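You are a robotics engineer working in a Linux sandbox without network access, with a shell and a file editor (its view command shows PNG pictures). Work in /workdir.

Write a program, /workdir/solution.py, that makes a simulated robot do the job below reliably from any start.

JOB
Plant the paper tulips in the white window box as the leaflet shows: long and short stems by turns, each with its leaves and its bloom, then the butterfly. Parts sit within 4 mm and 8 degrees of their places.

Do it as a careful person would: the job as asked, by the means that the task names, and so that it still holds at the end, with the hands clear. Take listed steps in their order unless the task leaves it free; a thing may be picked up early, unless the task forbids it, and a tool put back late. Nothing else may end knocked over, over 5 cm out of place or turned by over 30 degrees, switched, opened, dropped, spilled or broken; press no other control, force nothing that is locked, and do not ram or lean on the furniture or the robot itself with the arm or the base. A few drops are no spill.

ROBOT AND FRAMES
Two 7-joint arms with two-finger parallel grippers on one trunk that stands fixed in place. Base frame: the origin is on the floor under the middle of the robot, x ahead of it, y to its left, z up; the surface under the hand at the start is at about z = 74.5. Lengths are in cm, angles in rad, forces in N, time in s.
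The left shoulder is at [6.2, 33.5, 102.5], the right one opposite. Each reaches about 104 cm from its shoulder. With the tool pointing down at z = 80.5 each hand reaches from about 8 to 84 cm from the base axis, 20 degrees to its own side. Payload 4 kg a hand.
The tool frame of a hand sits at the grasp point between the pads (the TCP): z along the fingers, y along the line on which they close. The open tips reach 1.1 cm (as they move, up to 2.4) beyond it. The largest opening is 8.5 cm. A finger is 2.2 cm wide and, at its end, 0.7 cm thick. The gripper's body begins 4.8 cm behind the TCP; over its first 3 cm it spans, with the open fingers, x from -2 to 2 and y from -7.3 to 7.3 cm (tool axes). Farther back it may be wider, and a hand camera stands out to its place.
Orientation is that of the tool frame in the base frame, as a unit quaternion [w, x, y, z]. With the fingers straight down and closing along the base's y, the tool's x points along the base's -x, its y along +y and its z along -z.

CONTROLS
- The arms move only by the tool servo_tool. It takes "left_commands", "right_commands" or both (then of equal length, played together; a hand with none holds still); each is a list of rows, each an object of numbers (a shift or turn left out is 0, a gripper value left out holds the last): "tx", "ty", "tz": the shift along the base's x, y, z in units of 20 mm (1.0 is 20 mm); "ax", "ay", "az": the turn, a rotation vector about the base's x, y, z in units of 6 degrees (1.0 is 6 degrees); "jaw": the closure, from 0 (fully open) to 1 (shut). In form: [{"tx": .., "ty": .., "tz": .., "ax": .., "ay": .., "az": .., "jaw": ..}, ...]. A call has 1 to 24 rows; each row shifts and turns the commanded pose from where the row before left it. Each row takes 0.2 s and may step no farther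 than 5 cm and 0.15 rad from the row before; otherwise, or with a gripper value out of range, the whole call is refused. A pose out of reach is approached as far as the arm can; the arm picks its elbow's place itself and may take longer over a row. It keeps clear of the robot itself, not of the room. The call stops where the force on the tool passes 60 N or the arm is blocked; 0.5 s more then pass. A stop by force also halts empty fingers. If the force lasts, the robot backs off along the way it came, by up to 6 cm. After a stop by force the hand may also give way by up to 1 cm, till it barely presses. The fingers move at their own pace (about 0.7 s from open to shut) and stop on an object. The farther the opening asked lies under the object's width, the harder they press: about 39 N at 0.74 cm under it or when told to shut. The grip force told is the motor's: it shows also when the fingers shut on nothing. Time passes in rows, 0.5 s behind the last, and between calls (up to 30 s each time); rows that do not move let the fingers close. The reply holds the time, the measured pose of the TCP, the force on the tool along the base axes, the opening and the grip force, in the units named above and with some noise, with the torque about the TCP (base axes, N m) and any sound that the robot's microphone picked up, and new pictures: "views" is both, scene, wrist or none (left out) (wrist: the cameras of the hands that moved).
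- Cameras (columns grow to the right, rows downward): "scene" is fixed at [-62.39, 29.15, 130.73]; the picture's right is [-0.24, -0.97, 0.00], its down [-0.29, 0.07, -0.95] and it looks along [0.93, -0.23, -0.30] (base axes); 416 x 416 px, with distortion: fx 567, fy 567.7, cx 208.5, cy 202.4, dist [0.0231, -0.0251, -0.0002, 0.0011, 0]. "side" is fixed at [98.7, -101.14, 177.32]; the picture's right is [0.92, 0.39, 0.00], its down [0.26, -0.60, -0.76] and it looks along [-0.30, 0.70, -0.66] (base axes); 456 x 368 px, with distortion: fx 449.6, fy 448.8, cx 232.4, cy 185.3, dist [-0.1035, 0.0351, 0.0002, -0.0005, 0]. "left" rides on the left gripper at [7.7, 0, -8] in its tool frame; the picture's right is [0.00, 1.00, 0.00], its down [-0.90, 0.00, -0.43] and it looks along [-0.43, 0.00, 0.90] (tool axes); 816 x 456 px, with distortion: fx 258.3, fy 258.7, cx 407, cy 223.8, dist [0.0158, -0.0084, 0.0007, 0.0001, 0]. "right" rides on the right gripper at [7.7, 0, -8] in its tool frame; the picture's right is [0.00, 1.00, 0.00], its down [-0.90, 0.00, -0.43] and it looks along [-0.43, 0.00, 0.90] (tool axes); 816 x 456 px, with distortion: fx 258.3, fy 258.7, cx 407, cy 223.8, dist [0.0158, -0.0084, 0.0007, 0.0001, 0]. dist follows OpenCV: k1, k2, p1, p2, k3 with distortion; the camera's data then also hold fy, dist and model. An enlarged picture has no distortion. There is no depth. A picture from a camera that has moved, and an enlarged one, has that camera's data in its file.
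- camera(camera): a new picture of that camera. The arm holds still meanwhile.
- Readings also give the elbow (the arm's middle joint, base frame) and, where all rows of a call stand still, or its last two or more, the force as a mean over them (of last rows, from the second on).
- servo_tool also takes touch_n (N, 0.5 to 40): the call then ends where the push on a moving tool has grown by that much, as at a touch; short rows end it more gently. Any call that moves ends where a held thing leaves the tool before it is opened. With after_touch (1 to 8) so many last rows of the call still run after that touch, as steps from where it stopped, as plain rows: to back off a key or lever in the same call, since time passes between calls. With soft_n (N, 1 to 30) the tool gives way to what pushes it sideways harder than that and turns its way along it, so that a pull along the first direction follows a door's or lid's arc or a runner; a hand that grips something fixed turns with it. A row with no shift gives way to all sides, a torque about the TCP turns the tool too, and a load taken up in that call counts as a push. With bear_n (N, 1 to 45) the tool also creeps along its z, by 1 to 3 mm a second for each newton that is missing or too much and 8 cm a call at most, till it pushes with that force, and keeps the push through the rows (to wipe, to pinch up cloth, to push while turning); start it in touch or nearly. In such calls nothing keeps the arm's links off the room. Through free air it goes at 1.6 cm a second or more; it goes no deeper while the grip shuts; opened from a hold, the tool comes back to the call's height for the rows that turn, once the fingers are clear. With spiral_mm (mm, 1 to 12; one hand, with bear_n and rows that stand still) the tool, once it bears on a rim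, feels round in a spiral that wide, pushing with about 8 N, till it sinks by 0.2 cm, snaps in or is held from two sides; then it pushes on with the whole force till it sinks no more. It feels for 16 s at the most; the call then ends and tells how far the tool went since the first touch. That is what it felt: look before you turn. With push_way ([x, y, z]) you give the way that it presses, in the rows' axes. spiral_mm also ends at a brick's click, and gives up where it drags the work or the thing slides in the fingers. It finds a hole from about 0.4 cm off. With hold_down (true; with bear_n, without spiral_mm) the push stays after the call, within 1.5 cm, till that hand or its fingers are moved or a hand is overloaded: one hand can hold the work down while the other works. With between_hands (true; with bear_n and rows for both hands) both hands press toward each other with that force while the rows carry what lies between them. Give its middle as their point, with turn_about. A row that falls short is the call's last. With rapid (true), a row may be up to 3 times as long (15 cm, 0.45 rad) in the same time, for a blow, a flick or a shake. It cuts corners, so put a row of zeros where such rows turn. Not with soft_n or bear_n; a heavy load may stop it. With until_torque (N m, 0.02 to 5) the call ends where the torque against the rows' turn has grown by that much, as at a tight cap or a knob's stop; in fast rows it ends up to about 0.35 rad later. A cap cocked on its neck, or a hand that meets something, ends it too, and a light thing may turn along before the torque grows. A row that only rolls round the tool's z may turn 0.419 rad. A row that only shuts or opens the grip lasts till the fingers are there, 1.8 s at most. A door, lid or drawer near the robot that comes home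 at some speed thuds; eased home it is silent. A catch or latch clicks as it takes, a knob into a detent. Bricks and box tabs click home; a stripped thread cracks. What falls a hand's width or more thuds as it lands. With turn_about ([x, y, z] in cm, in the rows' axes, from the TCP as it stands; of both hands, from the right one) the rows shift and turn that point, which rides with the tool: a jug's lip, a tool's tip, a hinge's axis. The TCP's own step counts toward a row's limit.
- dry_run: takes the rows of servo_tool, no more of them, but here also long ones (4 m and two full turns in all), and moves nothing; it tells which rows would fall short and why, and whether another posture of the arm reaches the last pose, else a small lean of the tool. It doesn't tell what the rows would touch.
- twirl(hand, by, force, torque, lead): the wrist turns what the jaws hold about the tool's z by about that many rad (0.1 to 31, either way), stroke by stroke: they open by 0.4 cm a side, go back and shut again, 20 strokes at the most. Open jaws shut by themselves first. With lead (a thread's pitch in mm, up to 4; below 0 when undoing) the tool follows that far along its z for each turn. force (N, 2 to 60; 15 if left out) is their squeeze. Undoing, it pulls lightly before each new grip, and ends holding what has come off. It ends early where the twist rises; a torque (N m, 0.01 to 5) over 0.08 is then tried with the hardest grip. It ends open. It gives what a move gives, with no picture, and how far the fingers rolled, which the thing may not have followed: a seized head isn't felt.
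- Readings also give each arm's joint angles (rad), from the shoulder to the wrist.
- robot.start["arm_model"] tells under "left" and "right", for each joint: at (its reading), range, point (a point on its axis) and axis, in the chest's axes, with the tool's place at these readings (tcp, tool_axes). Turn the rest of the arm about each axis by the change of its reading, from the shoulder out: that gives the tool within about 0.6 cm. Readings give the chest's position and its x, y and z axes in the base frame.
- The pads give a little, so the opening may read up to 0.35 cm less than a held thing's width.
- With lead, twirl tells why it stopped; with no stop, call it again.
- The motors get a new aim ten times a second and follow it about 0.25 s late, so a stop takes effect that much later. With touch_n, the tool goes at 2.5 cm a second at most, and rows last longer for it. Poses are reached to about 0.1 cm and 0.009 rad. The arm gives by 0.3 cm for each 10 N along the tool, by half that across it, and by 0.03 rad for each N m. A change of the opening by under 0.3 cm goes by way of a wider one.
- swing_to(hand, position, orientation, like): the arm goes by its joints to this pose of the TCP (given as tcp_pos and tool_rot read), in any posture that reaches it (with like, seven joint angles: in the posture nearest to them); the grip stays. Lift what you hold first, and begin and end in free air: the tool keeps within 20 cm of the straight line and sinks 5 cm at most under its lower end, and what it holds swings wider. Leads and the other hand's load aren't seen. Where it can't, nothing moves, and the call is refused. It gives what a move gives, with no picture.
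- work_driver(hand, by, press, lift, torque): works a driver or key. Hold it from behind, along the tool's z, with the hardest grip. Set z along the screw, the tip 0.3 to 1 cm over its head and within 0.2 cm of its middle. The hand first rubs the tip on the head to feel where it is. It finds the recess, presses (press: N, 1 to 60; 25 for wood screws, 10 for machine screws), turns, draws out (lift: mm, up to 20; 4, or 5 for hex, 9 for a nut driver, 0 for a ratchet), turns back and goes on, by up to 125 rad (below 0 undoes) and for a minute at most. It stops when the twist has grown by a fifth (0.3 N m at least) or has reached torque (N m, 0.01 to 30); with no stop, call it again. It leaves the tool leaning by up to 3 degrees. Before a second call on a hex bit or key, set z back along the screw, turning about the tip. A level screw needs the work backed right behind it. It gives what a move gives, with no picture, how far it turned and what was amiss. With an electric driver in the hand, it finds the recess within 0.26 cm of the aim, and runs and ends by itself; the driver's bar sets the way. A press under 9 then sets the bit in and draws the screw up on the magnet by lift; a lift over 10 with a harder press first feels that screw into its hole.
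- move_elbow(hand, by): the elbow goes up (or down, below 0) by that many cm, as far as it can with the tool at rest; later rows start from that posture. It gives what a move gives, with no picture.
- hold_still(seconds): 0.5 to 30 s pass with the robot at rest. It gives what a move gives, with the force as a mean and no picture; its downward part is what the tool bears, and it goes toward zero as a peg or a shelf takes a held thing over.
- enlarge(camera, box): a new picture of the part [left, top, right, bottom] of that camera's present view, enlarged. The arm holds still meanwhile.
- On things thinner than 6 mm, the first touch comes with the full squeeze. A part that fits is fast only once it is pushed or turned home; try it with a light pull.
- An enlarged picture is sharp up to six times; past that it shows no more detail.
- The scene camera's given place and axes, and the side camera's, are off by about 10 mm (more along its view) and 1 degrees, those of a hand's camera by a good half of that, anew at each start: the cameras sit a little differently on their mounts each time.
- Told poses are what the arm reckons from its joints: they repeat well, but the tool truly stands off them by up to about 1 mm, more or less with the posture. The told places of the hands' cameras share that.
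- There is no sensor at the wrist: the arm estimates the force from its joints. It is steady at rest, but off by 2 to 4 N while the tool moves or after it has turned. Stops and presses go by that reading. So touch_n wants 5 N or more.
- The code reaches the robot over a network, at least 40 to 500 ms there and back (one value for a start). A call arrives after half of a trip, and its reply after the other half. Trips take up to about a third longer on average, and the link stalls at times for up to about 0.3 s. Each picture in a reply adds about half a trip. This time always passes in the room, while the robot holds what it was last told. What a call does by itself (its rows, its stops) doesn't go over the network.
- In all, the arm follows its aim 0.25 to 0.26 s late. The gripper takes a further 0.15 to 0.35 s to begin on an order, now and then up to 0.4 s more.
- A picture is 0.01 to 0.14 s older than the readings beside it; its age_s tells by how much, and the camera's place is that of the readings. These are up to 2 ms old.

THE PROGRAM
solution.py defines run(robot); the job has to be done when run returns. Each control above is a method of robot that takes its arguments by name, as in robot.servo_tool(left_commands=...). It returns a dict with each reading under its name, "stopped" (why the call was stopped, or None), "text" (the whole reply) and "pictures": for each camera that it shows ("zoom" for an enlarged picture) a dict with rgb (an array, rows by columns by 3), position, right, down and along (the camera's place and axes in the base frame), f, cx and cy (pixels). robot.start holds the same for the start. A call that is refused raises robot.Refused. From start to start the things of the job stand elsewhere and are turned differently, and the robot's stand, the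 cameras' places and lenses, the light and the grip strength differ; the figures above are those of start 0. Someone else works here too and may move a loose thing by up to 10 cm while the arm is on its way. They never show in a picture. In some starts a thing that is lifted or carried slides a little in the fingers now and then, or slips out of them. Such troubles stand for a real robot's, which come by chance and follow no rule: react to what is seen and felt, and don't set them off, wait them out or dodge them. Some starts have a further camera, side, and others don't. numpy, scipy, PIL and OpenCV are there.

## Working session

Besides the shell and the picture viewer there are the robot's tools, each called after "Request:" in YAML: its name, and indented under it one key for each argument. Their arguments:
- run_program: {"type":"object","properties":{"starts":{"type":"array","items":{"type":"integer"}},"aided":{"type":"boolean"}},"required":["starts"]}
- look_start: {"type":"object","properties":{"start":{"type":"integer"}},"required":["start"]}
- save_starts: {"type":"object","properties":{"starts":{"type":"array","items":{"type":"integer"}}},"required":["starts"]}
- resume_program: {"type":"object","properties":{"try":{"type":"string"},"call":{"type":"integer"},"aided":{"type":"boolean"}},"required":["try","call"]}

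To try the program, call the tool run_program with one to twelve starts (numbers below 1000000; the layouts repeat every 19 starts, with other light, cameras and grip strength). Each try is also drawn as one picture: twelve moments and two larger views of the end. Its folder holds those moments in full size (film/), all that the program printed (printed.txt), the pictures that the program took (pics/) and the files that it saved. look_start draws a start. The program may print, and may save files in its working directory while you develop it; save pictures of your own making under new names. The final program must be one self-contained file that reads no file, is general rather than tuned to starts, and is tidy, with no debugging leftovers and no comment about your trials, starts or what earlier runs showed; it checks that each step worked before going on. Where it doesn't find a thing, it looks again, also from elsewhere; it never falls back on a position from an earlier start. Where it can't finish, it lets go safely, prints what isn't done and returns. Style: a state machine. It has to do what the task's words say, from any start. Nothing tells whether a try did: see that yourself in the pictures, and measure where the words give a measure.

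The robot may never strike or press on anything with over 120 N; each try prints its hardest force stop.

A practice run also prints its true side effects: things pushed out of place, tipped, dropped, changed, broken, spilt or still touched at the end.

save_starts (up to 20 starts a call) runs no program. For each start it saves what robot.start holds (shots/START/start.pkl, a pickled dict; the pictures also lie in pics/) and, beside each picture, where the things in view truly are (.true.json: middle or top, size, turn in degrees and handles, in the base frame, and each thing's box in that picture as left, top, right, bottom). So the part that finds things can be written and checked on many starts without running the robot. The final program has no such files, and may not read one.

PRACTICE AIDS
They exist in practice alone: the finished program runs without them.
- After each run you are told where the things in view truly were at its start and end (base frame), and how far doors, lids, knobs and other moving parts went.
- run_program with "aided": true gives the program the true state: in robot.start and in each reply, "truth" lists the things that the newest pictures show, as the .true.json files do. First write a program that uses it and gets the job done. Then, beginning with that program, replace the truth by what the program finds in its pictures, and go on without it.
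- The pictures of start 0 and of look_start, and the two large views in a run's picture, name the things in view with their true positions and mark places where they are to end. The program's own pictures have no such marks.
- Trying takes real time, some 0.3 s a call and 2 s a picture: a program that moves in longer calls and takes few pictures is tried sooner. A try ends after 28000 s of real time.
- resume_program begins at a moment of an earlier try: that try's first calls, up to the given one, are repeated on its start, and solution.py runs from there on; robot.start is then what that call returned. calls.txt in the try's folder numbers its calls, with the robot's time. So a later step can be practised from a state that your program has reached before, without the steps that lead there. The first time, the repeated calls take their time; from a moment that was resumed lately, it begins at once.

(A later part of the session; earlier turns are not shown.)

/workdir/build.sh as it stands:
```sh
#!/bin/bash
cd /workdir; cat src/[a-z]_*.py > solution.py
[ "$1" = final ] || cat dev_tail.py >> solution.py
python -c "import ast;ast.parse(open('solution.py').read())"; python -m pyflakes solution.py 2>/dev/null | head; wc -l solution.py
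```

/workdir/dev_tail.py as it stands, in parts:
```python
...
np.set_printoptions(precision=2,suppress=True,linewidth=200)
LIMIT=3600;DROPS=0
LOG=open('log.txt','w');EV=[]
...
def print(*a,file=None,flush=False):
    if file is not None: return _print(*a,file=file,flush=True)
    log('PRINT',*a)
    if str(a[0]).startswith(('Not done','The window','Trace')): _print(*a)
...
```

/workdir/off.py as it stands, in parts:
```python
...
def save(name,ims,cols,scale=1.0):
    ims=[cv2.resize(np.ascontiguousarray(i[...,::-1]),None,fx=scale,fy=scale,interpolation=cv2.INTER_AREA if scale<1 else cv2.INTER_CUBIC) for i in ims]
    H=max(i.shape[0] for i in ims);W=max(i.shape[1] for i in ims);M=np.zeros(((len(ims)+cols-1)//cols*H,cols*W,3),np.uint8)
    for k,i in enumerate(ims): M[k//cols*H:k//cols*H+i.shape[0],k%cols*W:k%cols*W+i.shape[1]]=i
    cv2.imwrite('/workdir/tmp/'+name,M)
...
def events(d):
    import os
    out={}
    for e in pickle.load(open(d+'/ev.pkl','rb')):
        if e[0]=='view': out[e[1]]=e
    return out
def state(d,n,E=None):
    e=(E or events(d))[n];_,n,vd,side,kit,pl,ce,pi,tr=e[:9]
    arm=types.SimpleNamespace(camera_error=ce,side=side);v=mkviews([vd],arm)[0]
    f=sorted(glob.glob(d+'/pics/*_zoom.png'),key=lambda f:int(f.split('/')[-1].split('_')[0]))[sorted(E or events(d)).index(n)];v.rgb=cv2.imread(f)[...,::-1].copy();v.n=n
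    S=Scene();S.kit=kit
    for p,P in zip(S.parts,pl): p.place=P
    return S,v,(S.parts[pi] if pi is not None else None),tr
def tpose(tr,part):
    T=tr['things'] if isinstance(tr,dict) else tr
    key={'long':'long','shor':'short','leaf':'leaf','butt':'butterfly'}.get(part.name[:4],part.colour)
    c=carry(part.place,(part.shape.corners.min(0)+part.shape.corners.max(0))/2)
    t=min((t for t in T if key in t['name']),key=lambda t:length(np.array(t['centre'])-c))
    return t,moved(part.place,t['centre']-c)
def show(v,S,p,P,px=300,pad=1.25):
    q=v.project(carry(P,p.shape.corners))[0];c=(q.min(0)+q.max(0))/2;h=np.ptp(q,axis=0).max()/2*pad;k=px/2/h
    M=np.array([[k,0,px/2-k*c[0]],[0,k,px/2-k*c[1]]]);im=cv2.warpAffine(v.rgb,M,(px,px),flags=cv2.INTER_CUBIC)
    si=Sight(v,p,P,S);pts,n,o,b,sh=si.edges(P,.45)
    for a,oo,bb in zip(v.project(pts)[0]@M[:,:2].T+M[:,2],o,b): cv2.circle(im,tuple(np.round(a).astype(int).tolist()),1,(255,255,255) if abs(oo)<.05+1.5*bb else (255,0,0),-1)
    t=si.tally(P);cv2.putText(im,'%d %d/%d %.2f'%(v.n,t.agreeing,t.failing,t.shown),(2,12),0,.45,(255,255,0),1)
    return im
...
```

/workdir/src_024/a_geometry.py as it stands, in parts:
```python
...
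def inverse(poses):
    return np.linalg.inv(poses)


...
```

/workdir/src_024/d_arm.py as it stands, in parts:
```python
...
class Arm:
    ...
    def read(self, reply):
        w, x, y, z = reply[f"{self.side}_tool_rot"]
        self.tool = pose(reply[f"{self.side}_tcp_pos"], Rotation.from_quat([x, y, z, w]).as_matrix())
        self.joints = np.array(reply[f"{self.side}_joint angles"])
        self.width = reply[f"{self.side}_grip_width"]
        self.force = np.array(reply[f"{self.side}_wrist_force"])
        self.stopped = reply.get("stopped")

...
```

```bash
cd /workdir && ls runs/024_start60 | head; ls runs/024_start60/pics | head -5; ls runs/024_start60/pics | wc -l; sed -n 400,480p runs/024_start60/calls.txt | cut -c1-220; head -c 1500 runs/024_start60/printed.txt
```

```text
calls.txt
film
film.png
pics
printed.txt
solution.py
000_left.json
000_left.png
000_right.json
000_right.png
000_scene.json
532
400 824.1 s servo_tool
401 824.2 s enlarge
402 825.7 s servo_tool
403 828.3 s servo_tool
404 829.9 s servo_tool
405 832.0 s servo_tool
406 832.8 s servo_tool
407 832.9 s enlarge
408 838.2 s servo_tool
409 839.0 s servo_tool
410 839.1 s enlarge
411 841.6 s servo_tool
412 842.4 s servo_tool
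413 846.0 s servo_tool
414 847.2 s servo_tool
415 849.2 s servo_tool
416 851.0 s servo_tool
417 853.8 s servo_tool
418 853.9 s enlarge
419 856.8 s servo_tool
420 859.3 s servo_tool
421 859.4 s enlarge
422 865.3 s servo_tool
423 865.4 s enlarge
424 867.4 s servo_tool
425 874.3 s swing_to
426 881.2 s swing_to
427 882.4 s servo_tool
428 882.5 s enlarge
429 896.6 s servo_tool
430 900.5 s swing_to
431 904.4 s swing_to
432 905.2 s servo_tool
433 909.5 s swing_to
434 913.0 s swing_to
435 916.4 s servo_tool
436 916.5 s enlarge
437 918.2 s servo_tool
438 920.8 s servo_tool
439 922.4 s servo_tool
440 924.8 s servo_tool
441 925.5 s servo_tool
442 925.6 s enlarge
443 934.3 s servo_tool
444 938.5 s swing_to
445 940.9 s swing_to
446 942.1 s swing_to
447 984.4 s swing_to
448 993.8 s swing_to
449 998.3 s swing_to
450 1001.1 s servo_tool
451 1001.9 s servo_tool
452 1002.0 s enlarge
453 1006.2 s servo_tool
454 1010.1 s swing_to
455 1014.1 s swing_to
456 1020.7 s swing_to
457 1023.2 s servo_tool
458 1024.0 s servo_tool
459 1024.1 s enlarge
460 1026.5 s servo_tool
461 1027.2 s servo_tool
462 1028.0 s servo_tool
463 1028.8 s servo_tool
464 1029.6 s servo_tool
465 1031.4 s servo_tool
466 1032.2 s servo_tool
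467 1034.0 s servo_tool
468 1034.8 s servo_tool
469 1034.8 s enlarge
470 1037.3 s servo_tool
471 1038.1 s servo_tool
472 1040.0 s servo_tool
473 1040.8 s servo_tool
474 1041.6 s servo_tool
475 1043.2 s servo_tool
476 1044.0 s servo_tool
477 1044.8 s servo_tool
478 1046.6 s servo_tool
479 1047.4 s servo_tool
480 1048.2 s servo_tool
the red bloom did not go home
left camera: too few views of the holes
left camera: too few views of the holes
the butterfly did not go home
the butterfly did not go home
the butterfly did not go home
the butterfly did not go home
the butterfly did not go home
the butterfly did not go home
the butterfly did not go home
the butterfly did not go home
the butterfly did not go home
the butterfly did not go home
the butterfly did not go home
the butterfly did not go home
the butterfly did not go home
the butterfly did not go home
the butterfly did not go home
the butterfly did not go home
the butterfly did not go home
the butterfly did not go home
the butterfly did not go home
the butterfly did not go home
the butterfly did not go home
the butterfly did not go home
the butterfly did not go home
the butterfly did not go home
the butterfly did not go home
the butterfly did not go home
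the butterfly did not go home
the butterfly did not go home
the butterfly did not go home
the butterfly did not go home
the butterfly did not go home
the butterfly did not go home
the butterfly did not go home
the butterfly did not go home
the butterfly did not go home
the butterfly did not go home
the butterfly did not go home
the butterfly did not go home
the butterfly did not go home
the butterfly did not go home
the butterfly did not go home
the butterfly did not go home
the butterfly did not go home
the butterfly did not go home
the butterfly did not go home
the butterfly did not go home
the butter
```

```bash
cd /workdir && sed -i 's/^LIMIT=3600;DROPS=0/LIMIT=1150;DROPS=0/' dev_tail.py && ./build.sh && ls runs/024_start60/pics | sed -n 1,400p | grep png | awk -F_ '$1>330 && $1<480' | tr '\n' ' '; cat src/d_arm*
```

```text
2614 solution.py
333_zoom.png 336_zoom.png 339_zoom.png 346_zoom.png 355_zoom.png 358_zoom.png 362_zoom.png 365_zoom.png 369_zoom.png 381_zoom.png 385_zoom.png 390_zoom.png 393_zoom.png 396_zoom.png 405_zoom.png 415_zoom.png 421_zoom.png # ---------------------------------------------------------------------------------------------
# Moving an arm


class Setback(Exception):
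    """A step did not work."""


class NoWay(Setback):
    """The hand finds no clear way to a pose."""


def hand_pose(position, heading, tilt):
    """The tool pose with the fingers down, tilted away from the robot, and the camera on the far side."""
    return moved(turn(Z, heading) @ turn(Y, -tilt) @ turn(X, 180), position)


@lru_cache(maxsize=None)
def roomy_postures(side):
    """Postures with the hand high over the table."""
    toward = np.sign(SHOULDERS[side][1])
    spots = ((44, 22 * toward, 118), (60, 5 * toward, 122), (46, -4 * toward, 120))
    tools = [hand_pose(spot, 0, tilt) @ spin for spot in spots for tilt in (0, 40, 80) for spin in turns_about_z(4)]
    joints, cost, _ = all_postures(side, np.array(tools))
    upright = len(ELBOW_SWIVELS) // 2
    return joints[:, :, upright][np.isfinite(cost[:, :, upright])]


class Trip:
    """The ways to a tool pose. The servo leads the hand out of the clutter and into it;
    in the open, the servo or a swing of the joints carries it over."""

    STEP, TOP = 1.3, SURFACE_HEIGHT + 42
    MOVES = np.array([move for move in product((-1, 0, 1), (-1, 0, 1), (0, 1)) if any(move)])

    def __init__(self, arm, obstacles, opening, load=None):
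        self.arm, self.side, self.obstacles, self.opening, self.load = arm, arm.side, obstacles, opening, load
        self.swings = {}

    def gaps(self, tools):
        return self.obstacles.hand_gap(tools, self.opening, self.load)

    def is_clear(self, path, margin, growth=0.15):
        """Whether the hand keeps the margin, or near the ends as much as it has there."""
        gaps = self.gaps(path)
        come = np.r_[0, np.cumsum(length(np.diff(path[:, :3, 3], axis=0)) + angle_between(path[1:], path[:-1]) / 5)]
        needed = np.minimum(gaps[0] + growth * come, max(gaps[-1], 0.5) + growth * (come[-1] - come)) - 0.3
        return (gaps >= np.minimum(needed, margin)).all()

    def way_up(self, tool):
        """Tool poses in small steps from this one up into the open, or as high as a way is found."""
        queue, seen, best = [(0, 0, [(0, 0, 0)], self.gaps(tool[None])[0])], {(0, 0, 0)}, [(0, 0, 0)]
        while queue and len(seen) < 2500 and tool[2, 3] + self.STEP * best[-1][2] < self.TOP:
            _, cost, trail, widest = heappop(queue)
            best = trail if trail[-1][2] > best[-1][2] else best
            cells = [cell for cell in map(tuple, trail[-1] + self.MOVES) if cell not in seen]
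            if cells:
                seen.update(cells)
                tools = moved(np.tile(tool, (len(cells), 1, 1)), self.STEP * np.array(cells))
                for cell, gap, strain in zip(cells, self.gaps(tools), best_postures(self.side, tools)[0]):
                    if gap >= min(widest - 0.25, 1.2) and np.isfinite(strain):
                        total = cost + length(np.subtract(cell, trail[-1])) + max(2.5 - gap, 0) + strain / 2
                        heappush(queue, (total - 4 * cell[2], total, trail + [cell], max(widest, gap)))
        return moved(np.tile(tool, (len(best), 1, 1)), self.STEP * np.array(best))

    def track(self, joints, path):
        """The joint angles along a path, as far as the servo follows it with the arm clear of the room."""
        track, elbows = follow(self.side, joints, path)
        clear = self.obstacles.arm_gap(path[:len(track)], elbows) > 1 if len(track) else []
        return track[:np.argmin([*clear, False])]

    def goal_postures(self, onward):
        """Joint angles at the start of a path from which the servo can follow it, the nearest and easiest first."""
        found = []
        for guide in {len(onward) // 2, 0}:
            joints, cost, _ = (values[0] for values in all_postures(self.side, onward[guide][None]))
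            cost = cost + 0.15 * ((joints - self.arm.joints) ** 2).sum(-1)
            for branch, swivel in enumerate(cost.argmin(1)):
                if np.isfinite(cost[branch, swivel]):
                    back = self.track(joints[branch, swivel], onward[guide::-1])
                    if len(back) > guide and len(self.track(back[-1], onward)) == len(onward):
                        found.append((cost[branch, swivel], back[-1]))
        found = [joints for _, joints in sorted(found, key=lambda entry: entry[0])]
        return [joints for i, joints in enumerate(found) if all(length(joints - other) > 1 for other in found[:i])][:3]

    def arc(self, first, last):
        """The tool's poses and the elbow's places in a swing."""
        frames = [arm_frames(self.side, joints) for joints in line(first, last, 0.06)]
        return np.array([tool for tool, _, _ in frames]), np.array([points[3] for _, _, points in frames])

    def can_swing(self, postures):
        for first, last in zip(postures, postures[1:]):
            key = (*first, *last)
            if key not in self.swings:
                arc, elbows = self.arc(first, last)
                before_trunk = min(arc[:, 0, 3].min(), backed(arc, HAND_LENGTH)[:, 0, 3].min()) > 14
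                self.swings[key] = (before_trunk and self.obstacles.arm_gap(arc, elbows).min() > 1
                                    and self.is_clear(arc, 2.5, 0.3))
            if not self.swings[key]:
                return False
        return True

    def sweep(self, postures):
        """How high a swing takes the tool, plus how far it strays aside."""
        places = self.arc(*postures)[0][:, :3, 3]
        return places[:, 2].max() + cKDTree(line(places[0, :2], places[-1, :2], 1)).query(places[:, :2])[0].max()

    def can_servo(self, leave, arrive, onward, with_ease):
        across = straight_path([leave[-1], arrive[-1]], 1.5)
        if not self.is_clear(across, 1.5):
            return False
        path = np.vstack([leave, across, arrive[::-1], onward])
        track = self.track(self.arm.joints, path)
        if len(track) < len(path) or not with_ease:
            return len(track) == len(path)
        joints, (strain, elbow) = track[-len(onward)], best_postures(self.side, onward[:1])
        return length(arm_frames(self.side, joints)[2][3] - elbow[0]) < 18 and joint_strain(joints) < strain[0] + 1

    def ways(self, goal, then, low):
        """The ways, lowest first: the poses to leave by, the postures to swing through, and the poses to arrive by.
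        A load goes aslant where it can, so that it is not high up near the table's edge."""
        def up_to(way, height):
            return way[:np.searchsorted(way[:, 2, 3], height - 0.1) + 1]

        start, onward = self.arm.tool, straight_path([goal, *then], 2.0)
        if self.can_servo(start[None], goal[None], onward, with_ease=True):
            yield start[None], [], goal[None]
        ends = self.goal_postures(onward)
        if not ends:
            return
        out, into = self.way_up(start), self.way_up(goal)
        firsts = np.vstack([self.arm.joints, self.track(self.arm.joints, out)[1:]])
        lasts = [np.vstack([end, self.track(end, into)[1:]]) for end in ends]
        heights = np.unique(np.minimum(max(start[2, 3], goal[2, 3]) + np.array([0, 4, 9, 15, 22, 40]), self.TOP))
        rises, unease = ([], 25) if self.load is None else ([0, 4, 9], 6)
        options = []
        for height in heights:
            leave, arrive = up_to(out[:len(firsts)], height), up_to(into, height)
            swings = [[firsts[len(leave) - 1], last[len(arrive) - 1]] for last in lasts if len(last) >= len(arrive)]
            options += [(self.sweep(swing) + 4 + joint_strain(swing[1]), leave, swing, arrive, True)
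                        for swing in swings]
            for top, with_ease in product({height, *np.minimum(start[2, 3] + rises, height)}, (True, False)):
                options.append(((top + height) / 2 + unease * (not with_ease),
                                up_to(leave, top), [], arrive, with_ease))
        for height, leave, swing, arrive, with_ease in sorted(options, key=lambda option: option[0]):
            if low and height > heights[0] + 14:
                return
            if self.can_swing(swing) if swing else self.can_servo(leave, arrive, onward, with_ease):
                yield leave, swing, arrive
        for count, last in product(() if low else (1, 2), lasts):
            chains = ([firsts[-1], *stops, last[-1]] for stops in product(roomy_postures(self.side), repeat=count))
            shortest = sorted(chains, key=lambda swing: length(np.diff(swing, axis=0)).sum())[:300]
            for swing in filter(self.can_swing, shortest):
                yield out[:len(firsts)], swing, into[:len(last)]


def corners_of(path):
    """The poses of a path without those that it runs straight through."""
    steps = np.diff(path[:, :3, 3], axis=0)
    return [tool for tool, bend in zip(path, [1, *length(np.diff(steps, axis=0)), 1]) if bend > 0.01]


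class Arm:
    def __init__(self, robot, side):
        self.robot, self.side = robot, side
        self.camera_error = np.eye(4)
        self.calibrated = self.parked = False
        self.read(robot.start)
        self.opening = self.width

    @property
    def reluctance(self):
        """The cost of using this arm. The right one does the work wherever it can."""
        return 0 if self.side == "right" else 2 if self.calibrated else 5

    @property
    def lowest(self):
        return carry(self.tool, hand_shape(round(self.width, 1)).corners)[:, 2].min()

    def read(self, reply):
        w, x, y, z = reply[f"{self.side}_tool_rot"]
        self.tool = pose(reply[f"{self.side}_tcp_pos"], Rotation.from_quat([x, y, z, w]).as_matrix())
        self.joints = np.array(reply[f"{self.side}_joint angles"])
        self.width = reply[f"{self.side}_grip_width"]
        self.force = np.array(reply[f"{self.side}_wrist_force"])
        self.stopped = reply.get("stopped")

    def play(self, rows, **options):
        """Runs servo rows; False if they were stopped."""
        for first in range(0, len(rows), 24):
            try:
                self.read(self.robot.servo_tool(**{f"{self.side}_commands": rows[first:first + 24]}, **options))
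            except self.robot.Refused as refusal:
                raise Setback(f"the move was refused ({refusal})")
            if self.stopped:
                return False
        return True

    def jaw(self, opening):
        self.opening = float(np.clip(opening, 0, FULL_OPENING))
        return {"jaw": 1 - self.opening / FULL_OPENING}

    def glide(self, stops, pace=4.0, opening=None, **options):
        """Moves along straight lines through the stops, by pace cm a row."""
        rows = []
        for start, end in zip([self.tool, *stops], stops):
            path = straight_path([start, end], pace, min(0.14, 0.06 * pace))
            shift, swivel = (path[1] - start)[:3, 3] / 2, np.degrees(rotation_between(start, path[1])) / 6
            row = dict(zip(("tx", "ty", "tz", "ax", "ay", "az"), map(float, (*shift, *swivel))))
            rows += [dict(row) for _ in path[1:]] + [{"tx": 0.0}]
        if opening is not None:
            rows[0].update(self.jaw(opening))
        return self.play(rows[:-1], **options)

    def set_fingers(self, opening):
        self.play([self.jaw(opening), {"tx": 0.0}])

    def sink(self, height, pace, touch):
        """Goes straight down until the TCP is at this height; False if it touches something first."""
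        above = self.tool[2, 3] - height
        return above < 0.03 or self.glide([moved(self.tool, -above * Z)], pace, touch_n=touch)

    def withdraw(self, shift, obstacles):
        """Shifts the hand as far as the way is clear and the joints can follow."""
        trip, path = Trip(self, obstacles, self.width), straight_path([self.tool, moved(self.tool, shift)], 1.5)
        path = path[:len(follow(self.side, self.joints, path)[0])]
        while len(path) > 1 and not trip.is_clear(path, 0.5, 0):
            path = path[:-1]
        if len(path) > 1:
            self.glide([path[-1]], pace=2.0)

    def is_at(self, goal, tolerance=0.6):
        return length((goal - self.tool)[:3, 3]) < tolerance and angle_between(goal, self.tool) < 4 * tolerance

    def settle(self, goal, point, tolerance=0.05):
        """Trims the pose until a point of the tool frame is where the goal pose puts it."""
        for _ in range(4):
            miss = carry(goal, point) - carry(self.tool, point)
            skew = angle_between(goal, self.tool) > 0.7
            if length(miss * (1, 1, 0.4)) < tolerance and not skew:
                break
            self.glide([goal if skew else moved(self.tool, miss)], pace=1.0)

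    def swing(self, postures):
        """Goes by the joints through the postures, in short stretches; False if that is refused or stopped."""
        for first, last in zip(postures, postures[1:]):
            for joints in np.linspace(first, last, int(np.abs(last - first)[:6].max() / 1.2) + 2)[1:]:
                tool = arm_frames(self.side, joints)[0]
                x, y, z, w = Rotation.from_matrix(tool[:3, :3]).as_quat().tolist()
                try:
                    self.read(self.robot.swing_to(hand=self.side, position=tool[:3, 3].tolist(),
                                                  orientation=[w, x, y, z], like=joints.tolist()))
                except self.robot.Refused:
                    return False
                if self.stopped or np.abs(self.joints - joints).max() > 0.5:
                    return False
        return True

    def travel(self, goal, obstacles, opening=None, load=None, then=(), low=False):
        """Goes to the goal by a clear way, a low one if asked, in a posture that can go on through further poses."""
        self.parked = False
        for failures in range(6):
            trip = Trip(self, obstacles, max(opening or 0, self.width), load)
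            ways = list(islice(trip.ways(goal, then, low), failures // 2 + 1))
            if not ways:
                break
            leave, postures, arrive = ways[-1]
            out, into = corners_of(leave)[1:], corners_of(arrive[::-1])
            if not postures:
                self.glide(out + into, opening=opening)
            elif self.glide(out) and self.swing(postures):
                self.glide(into, opening=opening)
            if self.stopped:
                raise Setback(f"stopped on the way ({self.stopped})")
            if self.is_at(goal):
                return
        raise NoWay("no clear way")

    def photograph(self, points=None):
        """A view of the hand camera: all of it, or enlarged round some points."""
        whole = np.array([816, 456])
        half, middle = whole / 2, whole / 2
        if points is not None:
            local = carry(inverse(self.tool @ CAMERA_MOUNT @ self.camera_error), points)
            pixels = middle + 258 * local[:, :2] / np.maximum(local[:, 2:], 2)
            half = half * np.clip(((np.ptp(pixels, axis=0) + 36) / whole).max(), 0.18, 1)
            middle = np.clip((pixels.min(0) + pixels.max(0)) / 2, half, whole - half)
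        box = np.round([*(middle - half), *(middle + half)]).astype(int).tolist()
        return View(self.robot.enlarge(camera=self.side, box=box)["pictures"]["zoom"], self)
```

Request:
run_program:
  starts: [60]
  aided: true

```text
start 60: the program ran to its end; ended at 1150 s after 657 calls; force stops 0; side effects: butterfly is still touched; picture: runs/025_start60/film.png
truly, at the start (base frame, cm): long paper stem middle [57.7, 12.5, 83.4], turned -90.0 degrees; paper leaf pair middle [56.7, -41.0, 78.9], turned -178.0 degrees; red paper tulip middle [53.3, -23.1, 77.9], turned -71.0 degrees; short paper stem middle [47.7, 12.5, 81.9], turned -90.0 degrees; paper leaf pair middle [64.8, -35.4, 78.9], turned 101.0 degrees; yellow paper tulip middle [54.6, 3.8, 77.9], turned 155.0 degrees; long paper stem middle [62.7, 12.5, 83.4], turned -90.0 degrees; paper leaf pair middle [42.5, -49.0, 78.9], turned -167.0 degrees; pink paper tulip middle [43.5, -30.1, 77.9], turned -76.0 degrees; short paper stem middle [52.7, 12.5, 81.9], turned -90.0 degrees; paper leaf pair middle [42.9, -17.1, 78.9], turned 20.0 degrees; purple paper tulip middle [52.5, -7.6, 77.9], turned 134.0 degrees; long paper stem middle [67.7, 12.5, 83.4], turned -90.0 degrees; paper leaf pair middle [68.5, -47.2, 78.9], turned -19.0 degrees; orange paper tulip middle [54.9, -14.9, 77.9], turned -166.0 degrees; blue butterfly pick middle [56.4, 16.5, 75.9], turned 94.0 degrees
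truly, at the end (base frame, cm): long paper stem middle [64.2, -23.5, 84.4], turned -97.0 degrees; paper leaf pair middle [64.3, -7.0, 83.4], turned 89.0 degrees; red paper tulip middle [64.3, -1.4, 92.9], turned 0.0 degrees; short paper stem middle [64.2, -17.9, 82.9], turned -90.0 degrees; paper leaf pair middle [64.2, -23.4, 83.4], turned 90.0 degrees; yellow paper tulip middle [64.2, -7.0, 89.9], turned 179.0 degrees; long paper stem middle [64.2, -1.4, 84.4], turned -100.0 degrees; paper leaf pair middle [64.2, -18.0, 83.4], turned 91.0 degrees; pink paper tulip middle [64.3, -12.5, 92.9], turned -90.0 degrees; short paper stem middle [64.3, -7.0, 82.9], turned -87.0 degrees; paper leaf pair middle [64.3, -1.5, 83.4], turned 90.0 degrees; purple paper tulip middle [64.3, -18.0, 89.9], turned 180.0 degrees; long paper stem middle [64.2, -12.5, 84.4], turned -89.0 degrees; paper leaf pair middle [64.2, -12.4, 83.4], turned -90.0 degrees; orange paper tulip middle [64.2, -23.5, 92.9], turned -90.0 degrees; blue butterfly pick middle [47.4, 13.1, 84.1], turned -108.0 degrees
y", line 748, in play
    self.read(self.robot.servo_tool(**{f"{self.side}_commands": rows[first:first + 24]}, **options))
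              ~~~~~~~~~~~~~~~~~~~~~^^^^^^^^^^^^^^^^^^^^^^^^^^^^^^^^^^^^^^^^^^^^^^^^^^^^^^^^^^^^^^^^
  File "solution.py", line 2515, in f
    if s.t>LIMIT: raise RuntimeError('dev time limit')
                  ^^^^^^^^^^^^^^^^^^^^^^^^^^^^^^^^^^^^
RuntimeError: dev time limit
```

```bash
cd /workdir && cp final_024.py solution.py && grep -n "butterfly" runs/025_start60/log.txt | head -5; awk '/choose butterfly/{f=1} f' runs/025_start60/log.txt | cut -c1-230 | head -90; grep survey runs/025_start60/log.txt
```

```text
150:386 706s choose butterfly [-18.1  -6.7   0.7] cost 15.9 left w 0.8 tilt 20 az -40 up 0.10 cpu 33
162:428 841s choose -> inspect [('butterfly', array([-15.1,  -6.2,   6.9]))] 
164:438 869s choose butterfly [-14.6  -6.3   7. ] cost 1.1 right w 0.8 tilt 50 az 57 up 1.00 
230:PRINT the butterfly did not go home
241:PRINT the butterfly did not go home
386 706s choose butterfly [-18.1  -6.7   0.7] cost 15.9 left w 0.8 tilt 20 az -40 up 0.10 cpu 33
PRINT left camera: too few views of the holes
386 803s take_arm  cpu 7
411 812s verify grasp err [0.04 0.1  0.  ] tilt 84.3/85 yaw -86/94.0 
412 818s grasp width 0.80 
   held 418 114/4 0.95 foot [ 0.03 -0.01 -0.04] rot [-0.3 -0.4  0.1] err [ 0.03  0.05 -0.02] tilt 84.7/85 yaw -86/94.0
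418 826s bring aim stage [-14.   -6.5   0. ] up 1.00 tilt 69 az 150 
   held 421 108/10 0.94 foot [-0.01 -0.02 -0.06] rot [-0.2 -0.3  0.2] err [-0.07 -0.1   0.02] tilt 0.3/0 yaw -15/165.0
419 827s aim mouth [0.   0.   2.65] 
   stop 425 the force on the tool changed by as much [56.63 10.65 81.84] [-0.7 -0.3  0.2]
423 837s push_home release left [-0.02  0.    0.05] f [-0.7 -0.3  0.2] 
425 841s release 0 [] err [ 0.01  0.45 -0.1 ] tilt 8.1/2 yaw -15/165.0 
428 841s choose -> inspect [('butterfly', array([-15.1,  -6.2,   6.9]))] 
428 869s inspect missing [] cpu 9
438 869s choose butterfly [-14.6  -6.3   7. ] cost 1.1 right w 0.8 tilt 50 az 57 up 1.00 
444 899s verify grasp err [-0.01  0.04 -0.11] tilt 2.4/2 yaw -16/165.0 
445 905s grasp width 0.80 
   held 451 27/46 0.46 foot [0. 0. 0.] rot [0. 0. 0.] err [ 0.09 -0.04 -0.06] tilt 2.3/2 yaw -16/174.0
   refused 453 swing_to it found no way there; nothing moved
   refused 454 swing_to it found no way there; nothing moved
   refused 455 swing_to it found no way there; nothing moved
   refused 456 swing_to it found no way there; nothing moved
   refused 459 swing_to it found no way there; nothing moved
   refused 461 swing_to it found no way there; nothing moved
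   noway 0 461
   refused 462 swing_to it found no way there; nothing moved
   refused 463 swing_to it found no way there; nothing moved
   refused 464 swing_to it found no way there; nothing moved
   refused 465 swing_to it found no way there; nothing moved
   refused 466 swing_to it found no way there; nothing moved
   refused 467 swing_to it found no way there; nothing moved
   refused 468 swing_to it found no way there; nothing moved
   refused 469 swing_to it found no way there; nothing moved
   refused 470 swing_to it found no way there; nothing moved
   refused 471 swing_to it found no way there; nothing moved
   refused 472 swing_to it found no way there; nothing moved
   refused 473 swing_to it found no way there; nothing moved
   refused 474 swing_to it found no way there; nothing moved
   refused 475 swing_to it found no way there; nothing moved
   refused 476 swing_to it found no way there; nothing moved
   refused 477 swing_to it found no way there; nothing moved
   refused 478 swing_to it found no way there; nothing moved
   refused 479 swing_to it found no way there; nothing moved
   refused 480 swing_to it found no way there; nothing moved
   refused 481 swing_to it found no way there; nothing moved
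   refused 482 swing_to it found no way there; nothing moved
   refused 483 swing_to it found no way there; nothing moved
   refused 484 swing_to it found no way there; nothing moved
   refused 485 swing_to it found no way there; nothing moved
   refused 486 swing_to it found no way there; nothing moved
   refused 487 swing_to it found no way there; nothing moved
   refused 488 swing_to it found no way there; nothing moved
   refused 489 swing_to it found no way there; nothing moved
   refused 490 swing_to it found no way there; nothing moved
   refused 491 swing_to it found no way there; nothing moved
   refused 492 swing_to it found no way there; nothing moved
   refused 493 swing_to it found no way there; nothing moved
   refused 494 swing_to it found no way there; nothing moved
   refused 495 swing_to it found no way there; nothing moved
   refused 496 swing_to it found no way there; nothing moved
   refused 497 swing_to it found no way there; nothing moved
   refused 498 swing_to it found no way there; nothing moved
   refused 499 swing_to it found no way there; nothing moved
   refused 501 swing_to it found no way there; nothing moved
   refused 502 swing_to it found no way there; nothing moved
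   refused 503 swing_to it found no way there; nothing moved
   refused 504 swing_to it found no way there; nothing moved
   noway 1 504
   refused 505 swing_to it found no way there; nothing moved
   refused 506 swing_to it found no way there; nothing moved
   refused 507 swing_to it found no way there; nothing moved
   refused 508 swing_to it found no way there; nothing moved
451 985s bring aim stage [27.7  0.   1. ] up 1.00 tilt 50 az 165 cpu 48
   held 513 48/23 0.46 foot [ 0.39  0.09 -1.54] rot [-1.6 14.5  1. ] err [0.15 0.17 0.53] tilt 14.5/0 yaw 92/-79.0
511 986s aim mouth [-6.61 41.68  1.65] 
513 997s bring aim stage [-14.  -16.5   0. ] up 1.00 tilt 64 az 133 
   held 517 28/45 0.47 foot [0. 0. 0.] rot [0. 0. 0.] err [ 0.06 -0.03  0.53] tilt 0.3/15 yaw 60/-109.0
515 998s aim mouth [0.19 0.25 2.65] 
   stop 519 the force on the tool changed by as much [46.86 11.99 84.2 ] [-2.6 -0.2  0.9]
517 1003s insert try_again left [0.14 0.24 3.38] f [-1.3 -0.9 -1. ] 
PRINT the butterfly did not go home
   held 523 30/42 0.46 foot [0. 0. 0.] rot [0. 0. 0.] err [ 0.01 -0.03  0.55] tilt 0.4/15 yaw 60/-109.0
521 1006s aim mouth [0.17 0.24 2.65] 
   stop 525 the force on the tool changed by as much [46.91 11.9  84.19] [-1.7  1.3  0.3]
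   stop 528 the force on the tool changed by as much [47.09 11.95 84.17] [-0.4  0.6  0.8]
   stop 531 the force on the tool changed by as much [47.02 12.19 84.17] [-0.4 -1.6 -0.8]
   stop 534 the force on the tool changed by as much [46.79 12.13 84.17] [-2.8 -1.5  0. ]
   stop 541 the force on the tool changed by as much [46.58 11.93 84.17] [ 0.  -0.7 -0.3]
   stop 548 the force on the tool changed by as much [46.73 11.74 84.16] [-1.8  0.5  1.3]
   stop 553 the force on the tool changed by as much [47.01 11.7  84.15] [ 1.1 -1.9 -0.2]
5 71s survey missing [] kit [64.26 -1.4  75.38] -89.85 cam [-0.22  0.47  0.48] [0.   0.15 0.  ] cpu 56
```

```bash
cd /workdir && cat off.py; cat t63.py; ls runs/025_start60/pics | grep png | tail -22 | tr '\n' ' '; cat src/e_view*
```

```text
import glob,pickle,json,time,sys,types
exec(''.join(open(f).read() for f in sorted(glob.glob('/workdir/src/[a-z]_*.py'))))
np.set_printoptions(precision=2,suppress=True,linewidth=190)
def truth(s):
    T={}
    for f in glob.glob(f'/workdir/shots/{s%19}/pics/*.true.json'):
        for t in json.load(open(f))['things']: T[(t['name'],tuple(t['centre']))]=t
    return list(T.values())
def true_kit(s):
    st=[t for t in truth(s) if t['name']=='short paper stem'];yaw=st[0]['yaw'];R=turn(Z,yaw)
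    c=np.mean([t['centre'] for t in st],0);c[2]=75.4
    return moved(R,c+carry(R,(14,14,0)))
def mkviews(L,arm):
    V=[]
    for d in L:
        v=View.__new__(View);v.__dict__.update({k:x for k,x in d.items() if k!='tool'});v.arm=arm;V.append(v)
    return V
def load(d,cal=True):
    arm=types.SimpleNamespace(camera_error=np.eye(4),side='right')
    V=mkviews(pickle.load(open(d+'/wide.pkl','rb')),arm);S=Scene();S.kit=find_kit(V[0])
    if cal and S.kit is not None: S.kit=calibrate(arm,V,S.kit,HOLES,False)
    return S,V,arm
RUNS=[d for d in sorted(glob.glob('/workdir/runs/01[01]_*')) if not d.endswith(('t10','t14'))]
def num(d): return int(d.split('start')[-1])
def save(name,ims,cols,scale=1.0):
    ims=[cv2.resize(np.ascontiguousarray(i[...,::-1]),None,fx=scale,fy=scale,interpolation=cv2.INTER_AREA if scale<1 else cv2.INTER_CUBIC) for i in ims]
    H=max(i.shape[0] for i in ims);W=max(i.shape[1] for i in ims);M=np.zeros(((len(ims)+cols-1)//cols*H,cols*W,3),np.uint8)
    for k,i in enumerate(ims): M[k//cols*H:k//cols*H+i.shape[0],k%cols*W:k%cols*W+i.shape[1]]=i
    cv2.imwrite('/workdir/tmp/'+name,M)
def true_parts(s):
    out=[]
    for t in truth(s):
        n=t['name'];sh=LONG_STEM if 'long' in n else SHORT_STEM if 'short' in n else LEAF if 'leaf' in n else BLOOM if 'tulip' in n else BUTTERFLY
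        col='green' if sh in (LONG_STEM,SHORT_STEM,LEAF) else n.split()[0]
        P=moved(turn(Z,t['yaw']),np.array(t['centre'])-t['size'][2]/2*Z) if t['tilt']<5 else None
        p=Part(n,sh,col,P);p.t=t;out.append(p)
    return out
def sil(v,shape,P,pieces=None):
    m=np.zeros(v.rgb.shape[:2],np.uint8)
    for pc in (pieces or shape.pieces):
        cv2.fillConvexPoly(m,cv2.convexHull(np.round(v.project(carry(P,pc))[0]*16).astype(np.int32)),1,shift=4)
    return m
def found(d):
    S,V,arm=load(d);S.kit,pl=pickle.load(open(f'/workdir/tmp/found{num(d)}.pkl','rb'))
    for p,P in zip(S.parts,pl): p.place=P
    return S,V,arm
def crop(v,S,p,P,c=None,span=9,px=220,masks=True):
    c=carry(P,p.shape.middle) if c is None else c
    q,dep=v.project(c);h=span*v.focal/dep;k=px/2/h
    if not v.contains(q,-10): return None
    M=np.array([[k,0,px/2-k*q[0]],[0,k,px/2-k*q[1]]]);im=cv2.warpAffine(v.rgb,M,(px,px),flags=cv2.INTER_CUBIC)
    if masks:
        m=cv2.warpAffine((v.mask(p.colour)*255+v.mask('wood')*(p.shape is BUTTERFLY)*120).astype(np.uint8),M,(px,px),flags=cv2.INTER_NEAREST)
    if P is not None:
        si=Sight(v,p,P,S);pts,n,o,b,sh=si.edges(P,.45)
        for a,oo,bb in zip(v.project(pts)[0]@M[:,:2].T+M[:,2],o,b): cv2.circle(im,tuple(np.round(a).astype(int).tolist()),1,(255,255,255) if abs(oo)<.05+1.5*bb else (255,0,0),-1)
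        t=si.tally(P);cv2.putText(im,'%d/%d %.2f'%(t.agreeing,t.failing,t.shown),(2,12),0,.45,(255,255,0),1)
    return np.vstack([im,np.dstack([m]*3)]) if masks else im
def events(d):
    import os
    out={}
    for e in pickle.load(open(d+'/ev.pkl','rb')):
        if e[0]=='view': out[e[1]]=e
    return out
def state(d,n,E=None):
    e=(E or events(d))[n];_,n,vd,side,kit,pl,ce,pi,tr=e[:9]
    arm=types.SimpleNamespace(camera_error=ce,side=side);v=mkviews([vd],arm)[0]
    f=sorted(glob.glob(d+'/pics/*_zoom.png'),key=lambda f:int(f.split('/')[-1].split('_')[0]))[sorted(E or events(d)).index(n)];v.rgb=cv2.imread(f)[...,::-1].copy();v.n=n
    S=Scene();S.kit=kit
    for p,P in zip(S.parts,pl): p.place=P
    return S,v,(S.parts[pi] if pi is not None else None),tr
def tpose(tr,part):
    T=tr['things'] if isinstance(tr,dict) else tr
    key={'long':'long','shor':'short','leaf':'leaf','butt':'butterfly'}.get(part.name[:4],part.colour)
    c=carry(part.place,(part.shape.corners.min(0)+part.shape.corners.max(0))/2)
    t=min((t for t in T if key in t['name']),key=lambda t:length(np.array(t['centre'])-c))
    return t,moved(part.place,t['centre']-c)
def show(v,S,p,P,px=300,pad=1.25):
    q=v.project(carry(P,p.shape.corners))[0];c=(q.min(0)+q.max(0))/2;h=np.ptp(q,axis=0).max()/2*pad;k=px/2/h
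    M=np.array([[k,0,px/2-k*c[0]],[0,k,px/2-k*c[1]]]);im=cv2.warpAffine(v.rgb,M,(px,px),flags=cv2.INTER_CUBIC)
    si=Sight(v,p,P,S);pts,n,o,b,sh=si.edges(P,.45)
    for a,oo,bb in zip(v.project(pts)[0]@M[:,:2].T+M[:,2],o,b): cv2.circle(im,tuple(np.round(a).astype(int).tolist()),1,(255,255,255) if abs(oo)<.05+1.5*bb else (255,0,0),-1)
    t=si.tally(P);cv2.putText(im,'%d %d/%d %.2f'%(v.n,t.agreeing,t.failing,t.shown),(2,12),0,.45,(255,255,0),1)
    return im
def match_from(p,P,V,S): return Match(p,P,V,S)
exec(open('off.py').read())
d=sys.argv[1];E=events(d);ims=[]
for n in map(int,sys.argv[2:]):
    if n not in E: print('no',n,[k for k in E if abs(k-n)<4]);continue
    S,v,p,tr=state(d,n,E)
    t,Pt=tpose(tr,p);print(n,t['centre'],t['yaw'],t['tilt'],'model err',(p.place-Pt)[:3,3])
    ims+=[show(v,S,p,p.place,330,1.9)]
save('a.png',ims,3)
447_zoom.png 450_zoom.png 452_zoom.png 454_zoom.png 456_zoom.png 462_zoom.png 466_zoom.png 473_zoom.png 476_zoom.png 478_zoom.png 483_zoom.png 491_zoom.png 497_zoom.png 560_zoom.png 564_zoom.png 571_zoom.png 605_zoom.png 655_zoom.png 656_zoom.png 660_zoom.png 666_zoom.png 704_zoom.png # ---------------------------------------------------------------------------------------------
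# Pictures

# The ranges of hue in degrees and of saturation: in plain light, and where the picture glares.
COLOURS = {
    "red": ((-8, 11, 0.5, 1), (-6, 11, 0.42, 1)),
    "orange": ((11, 33, 0.55, 1), (11, 42, 0.48, 1)),
    "yellow": ((35, 65, 0.58, 1), (42, 65, 0.38, 1)),
    "green": ((70, 150, 0.25, 1), (70, 150, 0.2, 1)),
    "blue": ((170, 228, 0.2, 1), (170, 228, 0.15, 1)),
    "purple": ((245, 295, 0.25, 1), (245, 293, 0.15, 1)),
    "pink": ((300, 352, 0.22, 1), (293, 350, 0.09, 1)),
    "wood": ((25, 50, 0.22, 0.62), (25, 62, 0.15, 0.5)),
}


class View:
    """One picture of a hand camera."""

    def __init__(self, picture, arm):
        self.rgb, self.arm, self.opening = picture["rgb"], arm, arm.width
        self.focal, self.centre = picture["f"], np.array([picture["cx"], picture["cy"]])
        self.told = frame(picture["position"], picture["down"], picture["along"])
        self.size = np.array(self.rgb.shape[1::-1])

    @property
    def tool(self):
        return self.told @ inverse(CAMERA_MOUNT)

    @property
    def camera(self):
        return self.told @ self.arm.camera_error

    @property
    def eye(self):
        return self.camera[:3, 3]

    def project(self, points, camera=None):
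        """The pixels and depths of points."""
        local = carry(inverse(self.camera if camera is None else camera), points)
        depth = np.maximum(local[..., 2], 0.5)
        return self.centre + self.focal * local[..., :2] / depth[..., None], depth

    def contains(self, pixels, border=0):
        return ((pixels >= border) & (pixels <= self.size - 1 - border)).all(-1)

    def on_level(self, pixels, height):
        """The points at this height that show at these pixels."""
        rays = np.c_[(pixels - self.centre) / self.focal, np.ones(len(pixels))] @ self.camera[:3, :3].T
        return self.eye + rays * (height - self.eye[2]) / np.minimum(rays[:, 2:], -1e-3)

    @cached_property
    def colours(self):
        """An image with one bit for each of the colours."""
        smooth = cv2.GaussianBlur(self.rgb.astype(np.float32) / 255, (0, 0), 0.5)
        hue, saturation, value = cv2.split(cv2.cvtColor(smooth, cv2.COLOR_RGB2HSV))

        def within(first, last, palest, fullest):
            return ((hue - first) % 360 < last - first) & (saturation > palest) & (saturation <= fullest)

        masks = [np.where(value > 0.955, within(*glaring), within(*plain)) for plain, glaring in COLOURS.values()]
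        tinted = (saturation * value > 0.035) & ((saturation > 0.3) | (value > 0.4))
        return np.packbits(masks, axis=0, bitorder="little")[0] * tinted

    def mask(self, colour):
        """Which pixels have this colour."""
        return self.colours & (1 << list(COLOURS).index(colour)) > 0

    def read(self, image, pixels):
        """An image's values at the nearest pixels."""
        columns, rows = np.moveaxis(np.clip(np.round(pixels), 0, self.size - 1).astype(int), -1, 0)
        return image[rows, columns]

    def shows(self, points, screens):
        """Whether points lie in the picture, with neither the hand nor a screen before them."""
        to_tool = inverse(self.tool)
        by_hand = hand_shape(round(self.opening, 1)).hide(carry(to_tool, self.eye), carry(to_tool, points), 0.1)
        pixels, depth = self.project(points)
        return self.contains(pixels, 3) & (depth > 3) & ~by_hand & ~screens.hide(self.eye, points, 0.15)

    def hull(self, points):
        """The indices of the points that span their convex outline, in turn, and their pixels."""
        pixels = self.project(points)[0]
        order = cv2.convexHull(pixels.astype(np.float32), returnPoints=False).ravel()
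        return order, pixels[order]

    def cover(self, parts):
        """The pixels that these parts cover or nearly touch."""
        image = np.zeros(self.rgb.shape[:2], np.uint8)
        for part in parts:
            if self.project(part.middle)[1] > part.shape.radius:
                for piece in part.shape.pieces:
                    cv2.fillConvexPoly(image, np.round(self.hull(carry(part.place, piece))[1]).astype(np.int32), 1)
        return cv2.dilate(image, np.ones((5, 5), np.uint8)) > 0

    def edge_offsets(self, pixels, normals, colour, reach):
        """How far along each normal the colour's nearest outer edge lies, in pixels; inf without one."""
        steps = np.arange(-int(reach) - 2, int(reach) + 3)
        inside = self.read(self.mask(colour), pixels[:, None] + steps[:, None] * normals[:, None])
        leaving = inside[:, :-2] & ~inside[:, 1:-1] & ~inside[:, 2:]
        nearest = np.where(leaving, np.abs(steps[:-2] + 0.5), np.inf).argmin(1)
        offsets = steps[nearest] + 0.5
        span = np.linspace(-2.25, 2.25, 10) * np.clip(self.focal / 400, 1, 1.8)
        for _ in range(2):
            across = (pixels[:, None] + (offsets[:, None] + span)[..., None] * normals[:, None]).astype(np.float32)
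            profile = cv2.remap(self.rgb, across[..., 0], across[..., 1], cv2.INTER_LINEAR).astype(float)
            profile -= profile[:, -1:]
            share = (profile * profile[:, :1]).sum(-1) / ((profile[:, :1] ** 2).sum(-1) + 1)
            offsets = offsets + np.clip(np.clip(share, 0, 1).sum(1) - 5, -2, 2) * (span[1] - span[0])
        return np.where(leaving.any(1) & (length(profile[:, 0]) > 12), offsets, np.inf)
```

```bash
cd /workdir && cat > t70.py <<'E'
exec(open('off.py').read())
d=sys.argv[1];E=events(d);ims=[]
for n in map(int,sys.argv[2:]):
    if n not in E: print('no',n,[k for k in E if abs(k-n)<4]);continue
    S,v,p,tr=state(d,n,E)
    t,Pt=tpose(tr,p);print(n,t['centre'],t['yaw'],t['tilt'],'model err',(p.place-Pt)[:3,3],v.rgb.shape,v.focal, 'part in tool',(inverse(v.tool)@p.place)[:3].round(2).tolist())
    ims+=[show(v,S,p,p.place,480,1.3)]
save('a.png',ims,2)
E
OMP_NUM_THREADS=1 python t70.py runs/025_start60 444 451 513 517; grep -n -A14 "^BUTTERFLY\|def butterfly" src/c_kit.py | head -50
```

```text
no 444 [445]
451 [57.9, 13.3, 85.8] 174.0 2 model err [ 0.09 -0.04 -0.06] (453, 816, 3) 242.6 part in tool [[-0.62, 0.17, -0.77, 4.15], [0.26, 0.96, 0.0, -0.07], [0.74, -0.2, -0.64, 5.14]]
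513 [63.8, -29.3, 89.3] -79.0 0 model err [ 0.05  0.15 -0.01] (453, 816, 3) 251.7 part in tool [[-0.62, 0.17, -0.77, 4.12], [0.26, 0.96, 0.0, -0.01], [0.74, -0.2, -0.64, 5.12]]
517 [47.3, 12.9, 86.7] -109.0 15 model err [ 0.06 -0.03  0.53] (453, 816, 3) 242.6 part in tool [[-0.42, 0.09, -0.9, 4.55], [0.28, 0.96, -0.03, 0.06], [0.86, -0.26, -0.43, 3.57]]
101:def butterfly_shape():
102-    stick = round_piece((0.24, 0), (0.4, 0.4), (0.4, 9.85))
103-    upper = np.array([(0.2, 0.55, 10.32), (2.49, 1.18, 11.77), (2.19, 1.13, 9.6), (0.2, 0.55, 9.3)])
104-    lower = np.array([(0.2, 0.55, 9.15), (1.8, 1.02, 9.4), (1.89, 1.05, 8.0), (0.71, 0.7, 7.42)])
105-    wings = [np.vstack([wing, wing + (0, 0.14, 0)]) * (x, 1, 1) for wing in (upper, lower) for x in (-1, 1)]
106-    return Shape([stick] + wings, [np.eye(4)], (0, 0.8, 9.7),
107-                 [-Z, (0, 0.99, -0.1), (0.55, -0.83, 0), (-0.55, -0.83, 0)])
108-
109-
110-LONG_STEM, SHORT_STEM = stem_shape(16), stem_shape(13)
111-LEAF, BLOOM, BUTTERFLY = leaf_shape(), bloom_shape(), butterfly_shape()
112-STEMS = (LONG_STEM, SHORT_STEM)
113-RODS = (*STEMS, BUTTERFLY)
114-
115-
```

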